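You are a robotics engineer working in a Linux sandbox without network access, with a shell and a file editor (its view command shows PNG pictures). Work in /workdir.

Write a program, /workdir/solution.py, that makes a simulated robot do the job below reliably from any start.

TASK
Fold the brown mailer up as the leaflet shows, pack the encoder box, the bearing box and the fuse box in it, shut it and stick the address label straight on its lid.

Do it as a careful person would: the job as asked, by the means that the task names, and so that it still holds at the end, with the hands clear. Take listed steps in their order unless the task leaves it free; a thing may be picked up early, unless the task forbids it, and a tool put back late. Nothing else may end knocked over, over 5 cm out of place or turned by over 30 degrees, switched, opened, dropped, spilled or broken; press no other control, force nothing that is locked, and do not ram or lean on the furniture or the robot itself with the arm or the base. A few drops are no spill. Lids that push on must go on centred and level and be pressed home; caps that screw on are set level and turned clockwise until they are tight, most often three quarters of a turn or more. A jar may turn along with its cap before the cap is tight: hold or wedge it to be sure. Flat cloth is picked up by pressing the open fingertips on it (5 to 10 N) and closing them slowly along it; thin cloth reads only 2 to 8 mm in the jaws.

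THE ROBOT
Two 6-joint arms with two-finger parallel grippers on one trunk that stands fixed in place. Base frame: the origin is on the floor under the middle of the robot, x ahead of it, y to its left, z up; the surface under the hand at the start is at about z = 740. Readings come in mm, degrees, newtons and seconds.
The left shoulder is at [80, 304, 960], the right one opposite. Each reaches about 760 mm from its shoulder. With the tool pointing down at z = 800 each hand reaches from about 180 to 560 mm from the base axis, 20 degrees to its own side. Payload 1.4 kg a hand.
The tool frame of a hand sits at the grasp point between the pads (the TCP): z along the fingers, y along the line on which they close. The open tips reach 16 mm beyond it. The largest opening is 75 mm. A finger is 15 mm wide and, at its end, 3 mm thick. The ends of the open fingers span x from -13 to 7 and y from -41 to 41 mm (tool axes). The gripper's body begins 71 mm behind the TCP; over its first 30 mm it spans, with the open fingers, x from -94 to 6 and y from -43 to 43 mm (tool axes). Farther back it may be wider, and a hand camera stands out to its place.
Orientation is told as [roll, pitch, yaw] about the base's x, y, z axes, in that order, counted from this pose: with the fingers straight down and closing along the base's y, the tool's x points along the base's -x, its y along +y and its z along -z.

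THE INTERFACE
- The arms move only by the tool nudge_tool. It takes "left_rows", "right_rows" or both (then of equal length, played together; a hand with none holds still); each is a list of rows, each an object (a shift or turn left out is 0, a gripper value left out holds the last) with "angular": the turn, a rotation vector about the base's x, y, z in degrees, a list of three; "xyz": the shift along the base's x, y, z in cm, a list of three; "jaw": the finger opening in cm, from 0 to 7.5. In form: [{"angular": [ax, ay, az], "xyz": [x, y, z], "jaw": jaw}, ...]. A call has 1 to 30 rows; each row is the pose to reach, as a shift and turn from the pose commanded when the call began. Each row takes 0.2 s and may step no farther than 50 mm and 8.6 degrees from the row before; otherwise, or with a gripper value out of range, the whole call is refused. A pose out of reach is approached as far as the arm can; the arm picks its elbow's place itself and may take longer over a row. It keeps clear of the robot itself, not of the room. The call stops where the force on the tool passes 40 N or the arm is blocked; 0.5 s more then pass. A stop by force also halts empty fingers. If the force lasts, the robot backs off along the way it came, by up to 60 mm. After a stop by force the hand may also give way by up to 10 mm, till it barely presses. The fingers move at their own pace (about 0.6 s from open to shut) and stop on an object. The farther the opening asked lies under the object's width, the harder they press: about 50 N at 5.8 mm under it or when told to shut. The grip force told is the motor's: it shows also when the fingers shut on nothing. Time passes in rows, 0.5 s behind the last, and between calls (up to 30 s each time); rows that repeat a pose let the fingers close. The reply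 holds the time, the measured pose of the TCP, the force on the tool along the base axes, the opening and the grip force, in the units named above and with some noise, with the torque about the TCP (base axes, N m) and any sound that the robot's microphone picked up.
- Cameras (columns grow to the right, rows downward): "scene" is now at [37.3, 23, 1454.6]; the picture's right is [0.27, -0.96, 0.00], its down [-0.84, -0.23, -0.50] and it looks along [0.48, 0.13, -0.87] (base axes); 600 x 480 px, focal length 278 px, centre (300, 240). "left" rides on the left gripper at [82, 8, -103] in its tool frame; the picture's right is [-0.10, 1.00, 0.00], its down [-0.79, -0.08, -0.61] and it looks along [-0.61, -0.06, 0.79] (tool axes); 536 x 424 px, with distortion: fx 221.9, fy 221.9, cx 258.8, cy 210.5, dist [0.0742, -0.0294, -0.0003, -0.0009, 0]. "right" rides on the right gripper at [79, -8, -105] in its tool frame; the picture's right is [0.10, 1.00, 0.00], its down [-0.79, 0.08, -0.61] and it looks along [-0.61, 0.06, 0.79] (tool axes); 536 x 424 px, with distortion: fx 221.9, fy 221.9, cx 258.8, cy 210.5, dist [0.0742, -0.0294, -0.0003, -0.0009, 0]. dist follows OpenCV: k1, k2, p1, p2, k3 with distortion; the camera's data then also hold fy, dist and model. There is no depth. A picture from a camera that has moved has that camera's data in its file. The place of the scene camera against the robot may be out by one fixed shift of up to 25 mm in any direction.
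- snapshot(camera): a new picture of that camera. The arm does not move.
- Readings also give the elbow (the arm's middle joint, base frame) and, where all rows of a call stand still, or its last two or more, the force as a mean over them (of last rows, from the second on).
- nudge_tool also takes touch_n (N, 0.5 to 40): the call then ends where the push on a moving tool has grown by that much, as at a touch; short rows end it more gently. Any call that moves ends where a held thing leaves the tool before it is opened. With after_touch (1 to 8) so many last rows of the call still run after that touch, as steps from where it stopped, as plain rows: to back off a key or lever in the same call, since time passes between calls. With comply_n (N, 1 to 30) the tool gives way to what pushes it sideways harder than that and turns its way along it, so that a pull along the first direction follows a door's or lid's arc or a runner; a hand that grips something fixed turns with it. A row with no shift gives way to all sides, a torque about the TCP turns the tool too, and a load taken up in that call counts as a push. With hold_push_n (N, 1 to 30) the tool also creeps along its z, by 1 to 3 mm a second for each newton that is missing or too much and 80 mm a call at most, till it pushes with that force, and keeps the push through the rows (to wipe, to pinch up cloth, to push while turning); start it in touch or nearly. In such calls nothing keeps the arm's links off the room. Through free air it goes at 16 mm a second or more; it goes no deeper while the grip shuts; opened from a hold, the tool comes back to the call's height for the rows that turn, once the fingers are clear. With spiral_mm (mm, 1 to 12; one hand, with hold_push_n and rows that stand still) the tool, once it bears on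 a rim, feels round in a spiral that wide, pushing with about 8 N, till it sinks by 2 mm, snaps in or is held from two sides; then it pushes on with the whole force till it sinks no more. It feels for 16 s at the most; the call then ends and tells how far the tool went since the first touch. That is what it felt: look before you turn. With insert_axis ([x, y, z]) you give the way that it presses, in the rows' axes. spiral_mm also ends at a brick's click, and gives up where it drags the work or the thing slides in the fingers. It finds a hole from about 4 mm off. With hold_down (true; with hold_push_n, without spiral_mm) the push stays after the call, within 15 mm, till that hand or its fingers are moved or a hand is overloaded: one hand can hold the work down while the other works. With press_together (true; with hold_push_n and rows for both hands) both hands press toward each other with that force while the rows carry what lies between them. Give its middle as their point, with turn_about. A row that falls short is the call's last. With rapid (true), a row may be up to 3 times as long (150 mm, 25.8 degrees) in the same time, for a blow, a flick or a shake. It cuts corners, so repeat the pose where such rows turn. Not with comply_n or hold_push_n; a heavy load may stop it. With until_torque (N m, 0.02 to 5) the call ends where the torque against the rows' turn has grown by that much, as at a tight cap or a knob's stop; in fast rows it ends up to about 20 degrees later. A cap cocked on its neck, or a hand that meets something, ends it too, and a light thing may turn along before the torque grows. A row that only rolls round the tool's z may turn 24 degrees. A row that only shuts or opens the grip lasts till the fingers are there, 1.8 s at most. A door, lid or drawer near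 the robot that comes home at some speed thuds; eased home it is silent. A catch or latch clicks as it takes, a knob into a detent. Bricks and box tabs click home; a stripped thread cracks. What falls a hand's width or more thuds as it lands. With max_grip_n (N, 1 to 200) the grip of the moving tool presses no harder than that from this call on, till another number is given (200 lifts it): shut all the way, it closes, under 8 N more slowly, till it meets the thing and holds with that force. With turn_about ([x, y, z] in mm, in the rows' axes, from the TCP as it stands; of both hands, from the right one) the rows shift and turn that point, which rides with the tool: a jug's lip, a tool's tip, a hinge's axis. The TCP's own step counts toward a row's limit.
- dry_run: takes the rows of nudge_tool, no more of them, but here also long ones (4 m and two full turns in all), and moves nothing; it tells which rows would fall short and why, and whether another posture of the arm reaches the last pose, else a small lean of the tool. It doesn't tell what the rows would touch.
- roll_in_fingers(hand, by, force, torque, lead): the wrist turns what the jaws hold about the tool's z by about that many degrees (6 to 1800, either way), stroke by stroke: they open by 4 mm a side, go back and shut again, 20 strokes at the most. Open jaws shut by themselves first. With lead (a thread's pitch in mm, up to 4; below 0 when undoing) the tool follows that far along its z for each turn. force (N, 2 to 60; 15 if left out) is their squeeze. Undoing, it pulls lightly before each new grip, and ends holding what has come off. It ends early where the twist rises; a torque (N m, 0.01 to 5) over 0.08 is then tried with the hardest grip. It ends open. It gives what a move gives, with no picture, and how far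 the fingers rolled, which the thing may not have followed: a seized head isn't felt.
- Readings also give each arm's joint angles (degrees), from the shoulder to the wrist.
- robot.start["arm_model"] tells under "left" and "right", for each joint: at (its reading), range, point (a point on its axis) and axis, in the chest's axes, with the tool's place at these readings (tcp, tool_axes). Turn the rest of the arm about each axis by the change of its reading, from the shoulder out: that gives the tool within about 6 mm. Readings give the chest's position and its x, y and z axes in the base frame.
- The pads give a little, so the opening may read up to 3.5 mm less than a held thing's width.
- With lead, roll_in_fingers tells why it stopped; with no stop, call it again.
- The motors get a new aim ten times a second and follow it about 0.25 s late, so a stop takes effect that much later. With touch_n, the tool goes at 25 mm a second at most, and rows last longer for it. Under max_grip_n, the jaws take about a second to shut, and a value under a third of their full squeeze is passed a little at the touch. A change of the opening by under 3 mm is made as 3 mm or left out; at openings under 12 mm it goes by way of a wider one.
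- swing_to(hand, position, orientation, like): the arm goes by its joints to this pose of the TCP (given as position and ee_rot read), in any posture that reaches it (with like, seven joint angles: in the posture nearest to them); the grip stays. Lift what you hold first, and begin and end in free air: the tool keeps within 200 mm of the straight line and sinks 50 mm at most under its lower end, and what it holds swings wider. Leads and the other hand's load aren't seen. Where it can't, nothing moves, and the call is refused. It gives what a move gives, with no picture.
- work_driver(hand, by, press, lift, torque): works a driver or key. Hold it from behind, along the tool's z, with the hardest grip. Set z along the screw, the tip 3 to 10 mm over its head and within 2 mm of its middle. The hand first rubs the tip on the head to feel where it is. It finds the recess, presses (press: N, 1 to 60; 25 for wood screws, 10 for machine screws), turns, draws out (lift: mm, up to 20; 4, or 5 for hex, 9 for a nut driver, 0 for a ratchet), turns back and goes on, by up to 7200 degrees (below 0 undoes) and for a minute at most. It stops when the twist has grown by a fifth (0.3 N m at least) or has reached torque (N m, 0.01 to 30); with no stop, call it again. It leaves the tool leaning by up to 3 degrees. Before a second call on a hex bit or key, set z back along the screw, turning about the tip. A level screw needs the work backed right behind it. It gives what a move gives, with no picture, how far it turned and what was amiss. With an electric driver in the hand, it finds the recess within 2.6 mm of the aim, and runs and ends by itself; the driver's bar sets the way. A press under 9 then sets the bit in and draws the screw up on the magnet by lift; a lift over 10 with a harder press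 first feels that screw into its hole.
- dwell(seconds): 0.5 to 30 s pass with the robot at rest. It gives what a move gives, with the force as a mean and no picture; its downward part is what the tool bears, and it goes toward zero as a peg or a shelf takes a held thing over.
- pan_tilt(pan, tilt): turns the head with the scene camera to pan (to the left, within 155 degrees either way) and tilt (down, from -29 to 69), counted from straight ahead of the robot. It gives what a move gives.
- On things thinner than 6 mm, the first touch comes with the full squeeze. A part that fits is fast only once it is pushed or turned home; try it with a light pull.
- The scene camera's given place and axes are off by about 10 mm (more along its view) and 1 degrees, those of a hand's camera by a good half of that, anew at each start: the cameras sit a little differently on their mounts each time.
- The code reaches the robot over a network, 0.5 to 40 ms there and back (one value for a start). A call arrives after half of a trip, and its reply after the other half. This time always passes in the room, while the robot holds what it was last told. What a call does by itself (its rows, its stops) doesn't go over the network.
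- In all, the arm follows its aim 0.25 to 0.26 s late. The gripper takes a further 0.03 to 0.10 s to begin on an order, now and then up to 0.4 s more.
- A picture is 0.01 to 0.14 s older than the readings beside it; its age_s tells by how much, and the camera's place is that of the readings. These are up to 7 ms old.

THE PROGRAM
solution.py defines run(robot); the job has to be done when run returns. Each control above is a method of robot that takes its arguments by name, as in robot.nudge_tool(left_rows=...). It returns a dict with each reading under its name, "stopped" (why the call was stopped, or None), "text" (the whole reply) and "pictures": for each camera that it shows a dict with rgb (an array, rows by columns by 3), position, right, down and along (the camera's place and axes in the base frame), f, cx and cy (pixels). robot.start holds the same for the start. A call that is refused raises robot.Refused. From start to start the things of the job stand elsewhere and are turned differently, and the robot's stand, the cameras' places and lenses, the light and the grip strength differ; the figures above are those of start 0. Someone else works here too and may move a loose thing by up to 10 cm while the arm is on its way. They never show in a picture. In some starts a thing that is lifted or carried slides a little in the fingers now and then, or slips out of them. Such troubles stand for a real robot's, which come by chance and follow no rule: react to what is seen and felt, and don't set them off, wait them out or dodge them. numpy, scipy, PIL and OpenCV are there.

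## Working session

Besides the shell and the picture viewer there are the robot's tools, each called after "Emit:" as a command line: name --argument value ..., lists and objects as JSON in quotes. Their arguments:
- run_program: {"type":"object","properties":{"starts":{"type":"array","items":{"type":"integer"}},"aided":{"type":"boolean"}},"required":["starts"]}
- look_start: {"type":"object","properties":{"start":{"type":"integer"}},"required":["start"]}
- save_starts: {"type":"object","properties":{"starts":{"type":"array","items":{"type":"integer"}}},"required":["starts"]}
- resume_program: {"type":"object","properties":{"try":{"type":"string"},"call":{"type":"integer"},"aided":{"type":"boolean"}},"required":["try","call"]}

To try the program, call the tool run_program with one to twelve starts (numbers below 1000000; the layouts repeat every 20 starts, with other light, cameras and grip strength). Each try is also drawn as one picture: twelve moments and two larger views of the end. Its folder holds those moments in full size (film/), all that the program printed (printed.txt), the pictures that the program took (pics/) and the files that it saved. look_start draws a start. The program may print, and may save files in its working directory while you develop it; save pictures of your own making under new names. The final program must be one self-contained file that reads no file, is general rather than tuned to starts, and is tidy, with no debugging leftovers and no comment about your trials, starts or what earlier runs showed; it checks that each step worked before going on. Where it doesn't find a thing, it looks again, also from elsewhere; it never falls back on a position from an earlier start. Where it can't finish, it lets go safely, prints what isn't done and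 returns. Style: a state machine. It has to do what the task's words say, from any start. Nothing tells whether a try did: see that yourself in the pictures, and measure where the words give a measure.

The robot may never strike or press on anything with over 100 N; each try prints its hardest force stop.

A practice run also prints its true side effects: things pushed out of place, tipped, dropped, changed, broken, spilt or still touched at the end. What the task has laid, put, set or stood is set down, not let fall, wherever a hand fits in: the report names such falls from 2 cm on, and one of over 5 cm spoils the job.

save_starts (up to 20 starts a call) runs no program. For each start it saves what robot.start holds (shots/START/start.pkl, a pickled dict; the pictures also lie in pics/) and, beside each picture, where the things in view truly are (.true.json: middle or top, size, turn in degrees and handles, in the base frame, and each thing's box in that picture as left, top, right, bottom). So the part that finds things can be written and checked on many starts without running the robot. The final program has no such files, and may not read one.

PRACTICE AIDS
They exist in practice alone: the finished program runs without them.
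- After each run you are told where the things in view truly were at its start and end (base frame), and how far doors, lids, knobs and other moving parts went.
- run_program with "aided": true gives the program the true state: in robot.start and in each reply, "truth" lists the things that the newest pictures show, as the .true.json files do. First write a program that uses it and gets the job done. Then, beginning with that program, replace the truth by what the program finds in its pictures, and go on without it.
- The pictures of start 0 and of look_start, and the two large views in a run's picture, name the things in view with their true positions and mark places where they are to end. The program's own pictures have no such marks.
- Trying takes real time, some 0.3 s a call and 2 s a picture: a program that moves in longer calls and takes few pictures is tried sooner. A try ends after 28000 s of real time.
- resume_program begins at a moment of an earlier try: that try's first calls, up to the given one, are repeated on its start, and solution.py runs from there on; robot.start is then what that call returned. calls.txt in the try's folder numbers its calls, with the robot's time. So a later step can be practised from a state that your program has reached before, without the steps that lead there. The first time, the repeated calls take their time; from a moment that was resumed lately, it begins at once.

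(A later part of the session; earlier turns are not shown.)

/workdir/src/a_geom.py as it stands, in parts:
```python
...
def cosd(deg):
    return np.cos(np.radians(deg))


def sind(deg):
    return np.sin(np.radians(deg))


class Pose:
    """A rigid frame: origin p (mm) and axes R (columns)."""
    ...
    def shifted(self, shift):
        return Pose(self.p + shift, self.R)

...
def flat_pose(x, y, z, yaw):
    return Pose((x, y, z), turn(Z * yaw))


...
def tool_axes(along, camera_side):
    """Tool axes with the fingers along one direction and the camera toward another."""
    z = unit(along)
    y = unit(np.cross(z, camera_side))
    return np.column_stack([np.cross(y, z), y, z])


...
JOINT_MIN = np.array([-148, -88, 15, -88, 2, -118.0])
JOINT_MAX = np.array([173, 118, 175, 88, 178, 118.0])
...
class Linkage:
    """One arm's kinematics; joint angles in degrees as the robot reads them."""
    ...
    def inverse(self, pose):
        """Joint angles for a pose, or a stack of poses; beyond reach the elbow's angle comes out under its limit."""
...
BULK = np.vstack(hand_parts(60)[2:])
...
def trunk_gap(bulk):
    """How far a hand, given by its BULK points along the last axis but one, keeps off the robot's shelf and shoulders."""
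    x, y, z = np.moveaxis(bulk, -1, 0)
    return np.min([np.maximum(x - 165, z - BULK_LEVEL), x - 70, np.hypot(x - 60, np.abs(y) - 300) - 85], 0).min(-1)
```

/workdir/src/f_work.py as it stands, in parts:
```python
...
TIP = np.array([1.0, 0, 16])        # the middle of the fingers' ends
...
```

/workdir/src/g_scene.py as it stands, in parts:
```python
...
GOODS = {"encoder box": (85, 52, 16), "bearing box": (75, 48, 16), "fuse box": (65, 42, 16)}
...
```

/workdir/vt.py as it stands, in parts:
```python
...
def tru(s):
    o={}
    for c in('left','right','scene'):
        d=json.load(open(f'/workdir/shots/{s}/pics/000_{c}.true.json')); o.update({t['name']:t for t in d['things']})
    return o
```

```bash
cd /workdir; cat > t15.py <<'E'
from vt import *
L=Linkage('left')
def margin(P):
    q=L.inverse(P); return np.minimum(q-JOINT_MIN,JOINT_MAX-q).min(-1)
for s in range(20):
    t=tru(s); out=[]
    for n in GOODS:
        if n not in t: out.append('unseen'); continue
        B=flat_pose(*t[n]['centre'][:2],740,t[n]['yaw']); ok=[]
        for cs in (-1,1):
            for lean in range(-40,41,5):
                R=tool_axes([-cs*sind(lean),0,-cosd(lean)],cs*X); P=B*Pose(np.array([0,0,8])-R@TIP,R)
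                if min(margin(P),margin(P.shifted(Z*40)))>3 and trunk_gap(P(BULK))>0: ok.append(lean)
        out.append(f"{t[n]['centre'][:2]} {'NONE' if not ok else (min(ok),max(ok))}")
    print(s,out)
E
python3 t15.py
```

```text
0 ['[566.0, 359.0] (-40, 40)', '[263.0, 408.0] (-40, -5)', '[409.0, 492.0] (-40, 40)']
1 ['[253.0, 381.0] (-40, 30)', '[396.0, 306.0] (-40, 40)', '[193.0, 179.0] (-40, -25)']
2 ['[666.0, 289.0] (30, 40)', '[454.0, 398.0] (-15, 40)', '[482.0, 261.0] (-40, 40)']
3 ['[274.0, 132.0] (-40, 25)', '[374.0, 250.0] (-40, 40)', '[269.0, 295.0] (-40, -5)']
4 ['[578.0, 373.0] (10, 40)', '[576.0, 457.0] (15, 40)', '[517.0, 258.0] (-40, 40)']
5 ['[285.0, 295.0] (-40, 5)', '[401.0, 200.0] (-40, 40)', '[505.0, 299.0] (-5, 40)']
6 ['[616.0, 113.0] (25, 40)', '[374.0, 143.0] (-30, 40)', '[271.0, 299.0] (-40, 40)']
7 ['[537.0, 432.0] (0, 40)', '[373.0, 190.0] (-40, 40)', '[573.0, 194.0] (10, 40)']
8 ['[477.0, 416.0] (-10, 40)', '[465.0, 257.0] (-15, 40)', '[589.0, 306.0] (15, 40)']
9 ['[259.0, 439.0] (-40, -5)', '[445.0, 417.0] (-15, 40)', '[493.0, 330.0] (-10, 40)']
10 ['[501.0, 313.0] (-15, 40)', '[361.0, 230.0] (-40, 40)', '[665.0, 416.0] (30, 40)']
11 ['[429.0, 241.0] (-40, 40)', '[534.0, 372.0] (-40, 40)', '[617.0, 143.0] (35, 40)']
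12 ['[611.0, 399.0] (25, 40)', '[361.0, 525.0] (-40, 40)', '[603.0, 305.0] (15, 40)']
13 ['[260.0, 490.0] (-35, 5)', '[429.0, 453.0] (-20, 40)', '[505.0, 344.0] (-40, 40)']
14 ['[221.0, 291.0] (-40, -5)', '[405.0, 459.0] (-20, 40)', '[351.0, 372.0] (-30, 40)']
15 ['[358.0, 211.0] (-40, 40)', '[231.0, 300.0] (-40, -5)', '[502.0, 292.0] (-10, 40)']
16 ['[401.0, 241.0] (-30, 40)', '[367.0, 131.0] (-40, 40)', '[461.0, 330.0] (-15, 40)']
17 ['[573.0, 164.0] (15, 40)', '[416.0, 235.0] (-30, 40)', '[643.0, 354.0] (25, 40)']
18 ['[299.0, 261.0] (-40, 40)', '[569.0, 388.0] (10, 40)', '[472.0, 344.0] (-40, 40)']
19 ['[472.0, 424.0] (-40, 40)', '[528.0, 270.0] (0, 40)', '[567.0, 354.0] (-30, 40)']
```

```bash
cd /workdir; ls runs/146_start4 runs/145_start4 runs/144_start4; for r in 143 144 145; do echo == $r; head -20 runs/${r}_start4/printed.txt | cut -c1-220; done; tail -30 runs/145_start4/calls.txt | cut -c1-200; cat exp.py
```

```text
runs/144_start4:
calls.txt
ck_364_shut.pkl
film
film.png
pics
printed.txt
solution.py

runs/145_start4:
calls.txt
ck_373_over.pkl
film
film.png
pics
printed.txt
solution.py

runs/146_start4:
calls.txt
ck_384_held.pkl
ck_395_laid.pkl
film
film.png
pics
printed.txt
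solution.py
== 143
restored /workdir/runs/138_start4/ck_337_packed.pkl 0.4
[339] ease_wing: l[-47.3  72.6 132.3] e[-1.1 -0.7 -0.6] w0 M[378.  55. -50.]  |l  |r 
[340] ease_wing: l[-68.4  72.1 136.8] e[ 1.   0.7 -0.1] w0 M[378.  55. -50.] Lw=87 |l f-:Lw0@[9,-2,-3] f+:Lw-0@[8,3,-4] |r 
[341] ease_wing: l[-55.7  71.2 132.3] e[-2.6 -1.6 -1.5] w0 M[378.  55. -50.]  |l  |r 
[342] ease_wing: l[-48.7  73.9 176.8] e[4.  0.8 2.8] w0 M[378.  55. -50.]  |l  |r 
## eased M[378.  55. -50.] F=89 B=89 Lid=-62 T=64 Lo=90 Lt=89 Li=91 Lfe=89 Lbe=89 Lw=87 Ro=90 Rt=89 Ri=91 Rfe=89 Rbe=89 Rw=86
== checkpoint eased: call 343 t=638.6
[345] shut: l[ -0.4 169.1 145.3] e[-0.4  0.8 -0.8] w70 M[378.  55. -50.]  |l  |r 
[346] shut: l[ -1.2 100.7 160.4] e[-1.  -1.6 -3.2] w70 M[378.  55. -50.] B=90 Lid=-33 T=78 |l f-:T0@[9,-39,15] |r 
[347] shut: l[ -1.4  64.6 149.4] e[-1.3 -1.1 -3.9] w70 M[378.  55. -50.] Lid=-17 T=94 |l f-:T1@[4,-33,17] |r 
[348] shut: l[ -1.1  53.4 134.6] e[-1.2  3.5 -1.2] w70 M[378.  55. -50.] Lid=-10 T=113 |l f-:T1@[4,-32,17] |r 
[349] shut: l[ -1.6  51.1 128.3] e[-1.6  3.6 -0.6] w68 M[378.  55. -50.] Lid=-6 T=124 |l f-:T1@[-2,-32,18] |r 
[350] shut: l[ -1.2  31.1 133.6] e[-1.2 -1.6  0.9] w41 M[378.  55. -50.] Lid=-4 |l f-:T1@[9,-20,17] f+:Lid-0@[8,20,15] |r 
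[351] shut: l[ -1.4  12.8 127.1] e[-0.5 -2.6  2.2] w41 M[377.  53. -50.] Lid=14 T=123 |l f-:T1@[9,-21,17] f+:Lid0@[-2,19,17] |r 
[352] shut: l[ -1.2  -5.8 112.4] e[-0.4 -4.3  2.9] w41 M[377.  53. -50.] Lid=35 Lw=88 Rw=88 |l f-:T1@[8,-18,15] f+:Lid0@[3,19,16] |r 
[353] shut: l[ -0.6 -12.6 102.9] e[ 0.8 -4.5  2.7] w41 M[378.  53. -50.] Lid=46 |l f-:T1@[8,-18,15] f+:Lid0@[4,19,16] |r 
[354] shut: l[ -0.7 -17.3  92.4] e[ 1.3 -4.3  2.2] w41 M[379.  53. -50.] Lid=56 |l f-:T1@[8,-18,15] f+:Lid0@[4,19,16] |r 
[356] shut: l[ -2.5 -19.6 103.2] e[ 1.  13.3  0.4] w72 M[380.  52. -50.] B=91 Lid=43 T=91 |l f-:T0@[3,-34,18] f+:Lid-0@[7,36,17] |r 
[357] shut: l[ -2.6 -27.2  96.2] e[ 1.6 10.6  4.8] w72 M[379.  51. -49.] Lid=58 T=73 |l f-:T1@[8,-36,18] f+:Lid1@[8,36,18] |r 
[358] shut: l[ -2.6 -32.2  85.2] e[1.7 8.7 4.6] w72 M[379.  51. -49.] Lid=74 T=71 |l f+:Lid0@[8,37,18] |r 
== 144
restored /workdir/runs/143_start4/ck_343_eased.pkl 0.5
[345] shut: l[ -0.8 170.4 140.7] e[-0.8  2.  -1.5] w70 M[378.  55. -50.]  |l  |r 
[346] shut: l[ -0.5 105.6 157.3] e[-0.4  0.6 -3.1] w70 M[378.  55. -50.] B=90 Lid=-34 T=79 |l f-:T0@[5,-38,18] |r 
[347] shut: l[ -1.   69.1 148.8] e[-0.9 -0.4 -3. ] w70 M[378.  55. -50.] Lid=-18 T=94 |l f-:T0@[5,-36,18] |r 
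[348] shut: l[ -1.1  57.2 136. ] e[-1.1  3.3 -0.2] w70 M[378.  55. -50.] Lid=-11 T=111 |l f-:T1@[5,-35,18] |r 
[349] shut: l[ -1.1  51.6 127. ] e[-1.2  2.6 -1.7] w65 M[378.  55. -50.] Lid=-6 T=126 |l f-:T0@[5,-32,18] |r 
[350] shut: l[ -0.5  35.5 134.8] e[-0.4 -0.3  1.1] w39 M[377.  54. -50.] Lid=-5 T=124 |l f-:T1@[5,-19,18] f+:Lid1@[5,18,18] |r 
[351] shut: l[ -1.3  15.6 128.7] e[-0.2 -2.5  2.3] w39 M[376.  52. -50.] Lid=13 |l f-:T0@[9,-20,16] f+:Lid1@[9,19,17] |r 
[352] shut: l[ -1.6  -3.2 114.8] e[-0.7 -3.7  3.5] w39 M[376.  52. -50.] Lid=34 T=123 Lw=88 Rw=88 |l f-:T-0@[8,-19,16] f+:Lid0@[9,19,17] |r 
[353] shut: l[ -0.7 -11.9 104.1] e[ 0.8 -4.5  3.8] w39 M[377.  52. -50.] Lid=46 |l f-:T1@[10,-19,17] f+:Lid1@[4,17,16] |r 
[354] shut: l[ -0.5 -16.8  91.7] e[ 1.6 -3.3  3.7] w39 M[378.  52. -50.] Lid=58 |l f-:T1@[8,-17,13] f+:Lid1@[-1,17,18] |r 
[355] shut: l[ -0.2 -19.8  95.2] e[3.  5.  6.3] w50 M[381.  53. -50.] Lid=53 T=111 |l f+:Lid-0@[4,24,17] |r 
[356] shut: l[ -0.6 -27.3  91.5] e[2.6 6.1 2.8] w62 M[381.  53. -50.] Lid=61 T=109 |l f+:Lid1@[9,32,17] |r 
[357] shut: l[ -1.3 -32.9  90.9] e[2.  9.2 3. ] w75 M[381.  53. -50.] B=91 Lid=67 T=107 |l f+:Lid1@[9,39,18] |r 
[358] shut: l[ -1.1 -37.1  79.9] e[2.3 7.3 1.2] w74 M[381.  53. -50.] Lid=82 T=97 |l f+:Lid0@[9,36,16] |r 
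[359] shut: l[ -1.  -37.5  72.9] e[ 2.3  7.2 -0.2] w74 M[381.  53. -50.] Lid=92 T=88 Lw=89 Rw=89 |l f+:Lid1@[9,41,17] |r 
[360] shut: l[ -0.7 -37.3  72.8] e[ 2.5  7.4 -0.3] w75 M[381.  53. -50.]  |l f+:Lid1@[9,41,17] |r 
[361] shut: l[ -1.5 -36.9  72.7] e[ 1.8  7.8 -0.4] w75 M[381.  53. -50.]  |l f+:Lid0@[9,40,17] |r 
M[377.  56. -50.] F=89 B=91 Lid=91 T=88 Lo=90 Lt=89 Li=91 Lfe=89 Lbe=89 Lw=89 Ro=90 Rt=89 Ri=90 Rfe=89 Rbe=89 Rw=89
## shut M[377.  56. -50.] F=89 B=91 Lid=91 T=88 Lo=90 Lt=89 Li=91 Lfe=89 Lbe=89 Lw=89 Ro=90 Rt=89 Ri=90 Rfe=89 Rbe=89 Rw=89
== 145
restored /workdir/runs/144_start4/ck_364_shut.pkl 0.8
[367] main: r[ 253.9 -243.4   70.9] e[-2.7 -2.8 -2. ] w37 M[377.  56. -50.] 
[368] main: r[ 262.6 -234.4   82.6] e[5.8 5.6 9.1] w0 M[377.  56. -50.] 
[369] main: r[ 249.2 -259.3  132.3] e[-1.6  0.3 -0.7] w0 M[377.  56. -50.] 
label [ 253.6 -245.4  112. ] y-17.0 t53 {'foot_top_z': [826.0, 883.0]}
[371] main: r[ 18.9  -6.5 137.8] e[-1.2 -0.5  0.8] w0 M[377.  56. -50.] 
label [ 20.4  10.3 121. ] y0.0 t45 {'foot_top_z': [839.0, 889.0]}
## over M[377.  56. -50.] F=89 B=91 Lid=91 T=88 Lo=90 Lt=89 Li=91 Lfe=89 Lbe=89 Lw=89 Ro=90 Rt=89 Ri=90 Rfe=89 Rbe=89 Rw=89
== checkpoint over: call 373 t=683.0
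[374] main: r[ 17.9  -4.8 112.5] e[-2.1 -0.5  0.3] w0 M[377.  56. -50.] 
label [18.7 13.  97. ] y0.0 t42 {'foot_top_z': [816.0, 864.0]}
[375] main: r[ 18.4  -7.5 110.2] e[-1.6  0.1  1.5] w0 M[377.  56. -50.] 
label [19.6 10.9 96. ] y0.0 t39 {'foot_top_z': [816.0, 862.0]}
[376] main: r[ 19.5 -11.2 106. ] e[-0.5  0.   2.1] w0 M[377.  56. -50.] 
label [20.5  8.9 94. ] y0.0 t34 {'foot_top_z': [816.0, 858.0]}
[377] main: r[ 18.3 -16.2  97.1] e[-1.7 -0.9  0.2] w0 M[377.  56. -50.] 
label [20.8  6.1 89. ] y0.0 t25 {'foot_top_z': [816.0, 849.0]}
[378] main: r[ 19.8 -20.2  86.4] e[-0.2 -1.3 -1.2] w0 M[377.  56. -50.] 
label [21.   3.3 84. ] y0.0 t11 {'foot_top_z': [816.0, 838.0]}
[379] main: r[ 18.5 -20.7  78.7] e[-1.4 -0.1  0.7] w0 M[377.  56. -50.] 
352 654.8 s nudge_tool
353 656.4 s nudge_tool
354 657.9 s nudge_tool
355 659.5 s nudge_tool
356 660.8 s nudge_tool
357 662.3 s nudge_tool
358 663.6 s nudge_tool
359 665.0 s nudge_tool
360 666.1 s nudge_tool
361 667.3 s nudge_tool
362 668.6 s nudge_tool
363 671.2 s nudge_tool
364 671.3 s snapshot
365 671.4 s snapshot
366 674.6 s nudge_tool
367 676.1 s nudge_tool
368 677.9 s nudge_tool
369 680.2 s nudge_tool
370 680.3 s snapshot
371 683.0 s nudge_tool
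372 683.1 s snapshot
373 683.1 s snapshot
374 685.5 s nudge_tool
375 686.8 s nudge_tool
376 688.2 s nudge_tool
377 689.5 s nudge_tool
378 691.1 s nudge_tool
379 692.6 s nudge_tool
380 692.7 s snapshot
381 692.7 s snapshot
def main(robot): pass
```

```bash
cd /workdir; sed -n '/^def lab(/,$p' runs/145_start4/solution.py; echo ------; sed -n '/^def shut/,$p' runs/144_start4/solution.py | head -30; echo -----; for r in 12 13; do for d in runs/${r}*_start4; do if grep -q 'fold_wing(rig' $d/solution.py && grep -q '## w2' $d/printed.txt; then echo $d; fi; done; done; d=$(grep -l '## bent' runs/1*/printed.txt | tail -1); sed -n '/^def main/,$p' $(dirname $d)/solution.py
```

```text
def lab(rig):
    t=truth(rig.robot.last).get('address label'); M=now(rig).pose
    return t and f"label {M.inv()(t['centre'])} y{wrap(t['yaw']-M.yaw):.1f} t{t['tilt']} { {k:v for k,v in t.items() if k not in ('centre','yaw','tilt','name','box','size')} }"
def main(robot):
    robot,rig,*_=resume(robot); L,R=rig.left,rig.right
    m=now(rig); cs=-1
    t=truth(robot.snapshot(camera='scene'))['address label']; P=flat_pose(*t['centre'],t['yaw'])
    A=P.R@tool_axes([0,sind(40),-cosd(40)],cs*X); G=Pose(P([0,-21,1])-A@TIP,A)
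    rig.reach(R,G.shifted(-40*A[:,2]),36); rig.go(R,G,mm=10,settle=1)
    rig.play({R:[Step(G,w) for w in (20,10,0)]},3)
    rig.go(R,G.shifted(P.R@[0,-20,60]),mm=8,settle=1); rig.look(R); print(lab(rig))
    top=WALL-1
    def at(v,z,tilt=48,jaw=None,w=0):
        A=m.pose.R@tool_axes([0,sind(tilt),-cosd(tilt)],cs*X)
        return Step(Pose(m.pose([20,v,top+z])+m.pose.R@[0,cosd(tilt),sind(tilt)]*w/2-A@TIP,A),jaw)
    rig.go(R,at(-6,65).pose,settle=2); rig.look(R); print(lab(rig)); done(rig,'over'); 
    for a in (45,40,34,26,16,6):
        rig.play({R:line(R.goal,at(36-57*cosd(a),57*sind(a)).pose,mm=4)},2); print(lab(rig))
    rig.look(R); robot.snapshot(camera='scene')
    press(rig,L,m.pose([20,15,top]),leaning(m,35),5); print(lab(rig)); done(rig,'held')
    rig.play({R:[at(-21,6,jaw=w,w=w) for w in (5,10,14)]},2); print(lab(rig))
    for k in (10,20,30,45):
        rig.play({R:line(R.goal,at(-21-k,6,w=14).pose,mm=5)},2); print(lab(rig))
    rig.look(R); rig.go(R,R.goal.shifted(40*Z)); let_go(rig,L); park(rig); done(rig,'laid'); print(lab(rig))
------
def shut(rig, mailer):
    bench = Bench(rig, mailer, (0, HALF_DEPTH), Y, -X, 28)
    def astride(lid, tuck, push=0.0, alone=1, gap=0.0, front=40, back=36, opening=None):
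        ridge = np.array([0, WALL]) + (TUCK_HINGE - LID_HINGE) * ray(90 + lid)
        on_tuck = ridge + front * ray(90 + lid + tuck) + (CARD / 2 + gap) * ray(lid + tuck)
        on_lid = ridge - back * ray(90 + lid) + CARD / 2 * ray(lid)
        span = on_tuck - on_lid
        lean, width = min(np.degrees(np.arctan2(span[1], span[0])), np.interp(lid, (-60, -10), (20, 36))), min(np.linalg.norm(span) + 25 * alone, 70)
        force = push * ray(180 + lid + tuck * alone)
        if opening: return bench.step(on_lid, opening[0], opening[1], OUTER, opening[1], push * ray(180 + lid))
        return bench.step(on_tuck, lean, width, INNER, width, force)
    lid, tuck = mailer['lid'], mailer['tuck']
    s = astride(lid, tuck, gap=20)
    rig.reach(rig.left, s.pose, s.jaw); bench.play([s, astride(lid, tuck, gap=10)])
    keys = [(lid, tuck, 0, 1), (-35, 74, 1.5, 1), (-20, 90, 2.5, 1), (-12, 108, 3, 1), (-8, 120, 3.5, 1), (-4, 124, .3, 0), (15, 124, 0, 0), (36, 124, 0, 0), (48, 124, .3, 0), (60, 122, .5, 0)]
    for a, b in zip(keys, keys[1:]): bench.play([astride(*row) for row in blend([a, b], 4)])
    keys = [(60, .5, -26, 42), (63, 2, -20, 50), (67, 2.5, -10, 62), (74, 2.5, 0, 74), (84, 3, 0, 74), (90, 4, 0, 74)]
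    for a, b in zip(keys, keys[1:]): bench.play([astride(l, 100, f, opening=(lean, w)) for l, f, lean, w in blend([a, b], 3)])
    for f in (8, 12): bench.play([astride(90, 90, f, opening=(0, 74))], 2)
    bench.rise(60); print(state(rig))
def ease_wing(rig, m, s, to):
    def on(a, gap=0, push=0):
        return touch(m.bent({("wing", s): a}).frame(("wing", s)), (s*(WING_HINGE+48), LID_HINGE+50), leaning(m, -10, -15), 1, gap, push)
    a=m["wing", s]; rig.reach(rig.left, on(a, 15).pose.shifted(40*Z), 0); rig.go(rig.left, on(a, 15).pose, mm=15)
    for t in to:
        rig.play({rig.left: [on(a, 5)]+[on(x, push=.6) for x in np.linspace(a, t, 4)]}, 2); rig.play({rig.left: [on(a, 8)]}, 3)
        if now(rig)["wing", s] < 93: break
    rig.go(rig.left, rig.left.goal.shifted(40*Z))
def main(robot):
    robot,rig,*_=resume(robot); L,R=rig.left,rig.right
-----
runs/130_start4
runs/132_start4
runs/133_start4
def main(robot):
    robot,rig,*_=resume(robot); L,R=rig.left,rig.right
    TOUCH.append(1); m=now(rig)
    bend_tuck(rig,now(rig)); done(rig,'bent')
    leave_wall(rig,R); park(rig); done(rig,'open')
```

```bash
cd /workdir; for r in 133 134 ; do echo == $r; sed -n '/^def main/,$p' runs/${r}_start4/solution.py; done; for n in turned yaw0 ears cracked; do d=$(grep -l "## $n" runs/1*/printed.txt | tail -1); echo == $d; sed -n '/^def main/,$p' $(dirname $d)/solution.py | cut -c1-260| head -24; done; d=$(grep -l "## front" runs/*/printed.txt | tail -1); echo == $d;  sed -n '/^def main/,$p' $(dirname $d)/solution.py | cut -c1-260| head -24; grep '##' $d
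```

```text
== 133
def main(robot):
    robot,rig,*_=resume(robot); L,R=rig.left,rig.right
    TOUCH.append(1); m=now(rig)
    fold_wing(rig,now(rig),-1); park(rig,L); done(rig,'w2'); m=now(rig)
    carry(rig,R,m.pose,flat_pose(370,50,743,-50)); done(rig,'t3')
    open_lid(rig,now(rig)); done(rig,'back')
    bend_tuck(rig,now(rig)); done(rig,'bent')
    leave_wall(rig,R); park(rig); done(rig,'open')
== 134
def main(robot):
    robot,rig,*_=resume(robot); L,R=rig.left,rig.right
    TOUCH.append(1); m=now(rig)
    bend_tuck(rig,now(rig)); done(rig,'bent')
    leave_wall(rig,R); park(rig); done(rig,'open')
== runs/124_start4/printed.txt
def main(robot):
    robot,rig,*_=resume(robot); L,R=rig.left,rig.right
    TOUCH.append(1)
    set_walls(rig,now(rig)); park(rig,R); done(rig,'formed'); m=now(rig)
    take_wall(rig,L,m.pose*front_grip()); lift_over(rig,L,m.pose,flat_pose(400,40,743,88),15); leave_wall(rig,L); done(rig,'turned')
    hold_side(rig,now(rig),-1)
    fold_wing(rig,now(rig),1); done(rig,'w1')
    let_go(rig,R); hold_side(rig,now(rig),1)
    fold_wing(rig,now(rig),-1); done(rig,'w2')
== runs/116_start4/printed.txt
def main(robot):
    robot,rig,*_=resume(robot); L,R=rig.left,rig.right
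    m=now(rig); leave_wall(rig,R); park(rig,R)
    P=m.pose*wall_grip(1,1); rig.play({L:line(L.goal,P,mm=14)}); rig.play({L:[Step(P,0)]},2,max_grip_n=25)
    lift_over(rig,L,m.pose,flat_pose(375,65,743,0),30); leave_wall(rig,L); park(rig,L)
    done(rig,'yaw0')
    TOUCH.append(1)
    b=set_back(rig,now(rig)); b.let_go(); b.rig.play({R:line(R.goal,R.goal.shifted(Z*60),mm=20)})
    done(rig,'back')
    f=set_front(rig,now(rig))
    rig.play({L:[b.behind(90,60,42),b.behind(75,64,42),b.behind(55,75,42)],R:[f.behind(90,56,42),f.behind(75,60,42),f.behind(55,75,42)]},2)
    done(rig,'formed')
== runs/105_start4/printed.txt
def main(robot):
    robot,rig,*_=resume(robot); L,R=rig.left,rig.right
    QUIET.update(['take_wall','leave_wall','lift_over','crack','enter'])
    take_wall(rig,R,now(rig).pose*wall_grip(-1,1)); rig.play({R:[Step(R.pose,push=-Z*8)]},1)
    TOUCH.append(1)
    for e in(-1,1): fold_ear(rig,now(rig,1),1,e)
    done(rig,'ears')
    crack(rig,now(rig),('inner',1),0); curl_side(rig,now(rig),1); done(rig,'curled')
    TOUCH.clear()
    close_side(rig,now(rig),1); done(rig,'closed')
== runs/112_start4/printed.txt
def main(robot):
    robot,rig,*_=resume(robot); L,R=rig.left,rig.right
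    QUIET.update(['take_wall','leave_wall','lift_over','enter'])
    crack(rig,now(rig),('inner',1),0); done(rig,'cracked'); b=curl_side(rig,now(rig),1); done(rig,'curled')
    seat_tab(b); done(rig,'closed')
== runs/098_start4/printed.txt
def main(robot):
    robot,rig,*_=resume(robot); L,R=rig.left,rig.right
    raise_back(rig,now(rig)); park(rig,R); done(rig,'back')
    rig.headroom=940
    raise_front(rig,now(rig)); park(rig,R); done(rig,'front')
    m=now(rig); rig.headroom=850; pinch_front(rig,m,L); to=Mailer((410,90,-90),m.angles); carry(rig,L,m.pose,to.pose); drop_front(rig,to,L); done(rig,'turned')
## back M[375.  64.  -1.] F=17 B=1 Lid=63 T=21
## front M[375.  64.  -1.] F=54 B=1 Lid=63 T=21
## turned M[434.  89. -90.] F=53 B=1 Lid=63 T=21
```

```bash
cd /workdir; grep -H '^## \(back\|front\|turned\|tc\|cracked\)' runs/0[89]*/printed.txt runs/10[0-4]*/printed.txt | cut -c1-130; for r in 095 096 097 099; do echo == $r; sed -n '/^def main/,$p' runs/${r}_start4/solution.py | cut -c1-240; sed -n '/^def raise_back/,/^def raise_front/p' runs/${r}_start4/solution.py | grep sweep; done
```

```text
runs/092_start4/printed.txt:## tc M[365.   8.  -3.] T=18
runs/094_start4/printed.txt:## back M[364.   8.  -3.] T=93
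runs/095_start4/printed.txt:## cracked M[375.  64.   0.] F=17 T=19
runs/096_start4/printed.txt:## back M[375.  64.   0.] F=17 B=37 Lid=3 T=20
runs/096_start4/printed.txt:## front M[375.  64.   0.] F=38 B=37 Lid=3 T=20
runs/097_start4/printed.txt:## back M[375.  64.   0.] F=17 B=41 Lid=2 T=20
runs/097_start4/printed.txt:## front M[375.  64.   0.] F=53 B=41 Lid=2 T=20
runs/097_start4/printed.txt:## turned M[414.  91. -87.] t36 F=53 B=35 Lid=2 T=20
runs/098_start4/printed.txt:## back M[375.  64.  -1.] F=17 B=1 Lid=63 T=21
runs/098_start4/printed.txt:## front M[375.  64.  -1.] F=54 B=1 Lid=63 T=21
runs/098_start4/printed.txt:## turned M[434.  89. -90.] F=53 B=1 Lid=63 T=21
runs/099_start4/printed.txt:## back M[375.  64.   0.] F=17 B=61 Lid=1 T=20
runs/100_start4/printed.txt:## turned M[412.  89. -90.] F=53 B=54 T=20
runs/103_start4/printed.txt:## turned M[406.  94.  91.] F=44 B=44 T=20 Lo=87 Lt=83 Li=97 Lfe=87 Lbe=87
runs/104_start4/printed.txt:## turned M[407.  95.  91.] F=44 B=44 T=20 Lo=87 Lt=83 Li=97 Lfe=87 Lbe=87
== 095
def main(robot):
    robot,rig,*_=resume(robot); L,R=rig.left,rig.right
    QUIET.update(['drag'])
    drag(rig,now(rig,1),(375,75,0)); print(state(rig)); park(rig,R)
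    crack(rig,now(rig,1),'tuck',0)
    crack(rig,now(rig),('wall',-1),1); park(rig,L); done(rig,'cracked')
    raise_back(rig,now(rig)); park(rig,R); done(rig,'back')
    raise_front(rig,now(rig)); park(rig,R); done(rig,'front')
    bench.sweep([(0, 245, 38), (0, 208, 38), (35, 200, 38), (75, 190, 42), (93, 140, 42)], 170)
== 096
def main(robot):
    robot,rig,*_=resume(robot); L,R=rig.left,rig.right
    raise_back(rig,now(rig)); park(rig,R); done(rig,'back')
    rig.headroom=940
    raise_front(rig,now(rig)); park(rig,R); done(rig,'front')
    bench.sweep([(0, 245, 38), (0, 208, 38), (35, 200, 38), (75, 190, 42), (93, 140, 42)], 170)
== 097
def main(robot):
    robot,rig,*_=resume(robot); L,R=rig.left,rig.right
    raise_back(rig,now(rig)); park(rig,R); done(rig,'back')
    rig.headroom=940
    raise_front(rig,now(rig)); park(rig,R); done(rig,'front')
    m=now(rig); rig.headroom=850; pinch_front(rig,m,L); to=Mailer((410,90,-90),m.angles); carry(rig,L,m.pose,to.pose); drop_front(rig,to,L); done(rig,'turned')
    bench.sweep([(0, 245, 38), (0, 208, 38), (35, 200, 38), (75, 190, 42), (100, 130, 42)], 170)
== 099
def main(robot):
    robot,rig,*_=resume(robot); L,R=rig.left,rig.right
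    QUIET.update(['let_go','crack','enter'])
    raise_back(rig,now(rig)); park(rig,R); done(rig,'back')
    rig.headroom=940
    raise_front(rig,now(rig)); park(rig,R)
    m=now(rig); rig.headroom=850; pinch_front(rig,m,L); to=Mailer((390,90,-90),m.angles); carry(rig,L,m.pose,to.pose); drop_front(rig,to,L); park(rig,L); done(rig,'turned')
    m=now(rig); side_bench(rig,m,-1).hold(158,25,aside=33)
    for e in(-1,1): fold_ear(rig,now(rig),-1,e)
    done(rig,'ears')
    crack(rig,now(rig),('inner',-1),0); curl_side(rig,now(rig),-1); done(rig,'curled')
    close_side(rig,now(rig),-1); done(rig,'closed')
    bench.sweep([(0, 245, 40), (0, 204, 40), (20, 209, 40), (50, 209, 42), (80, 185, 42), (105, 130, 40), (131, 105, 36)], 170)
```

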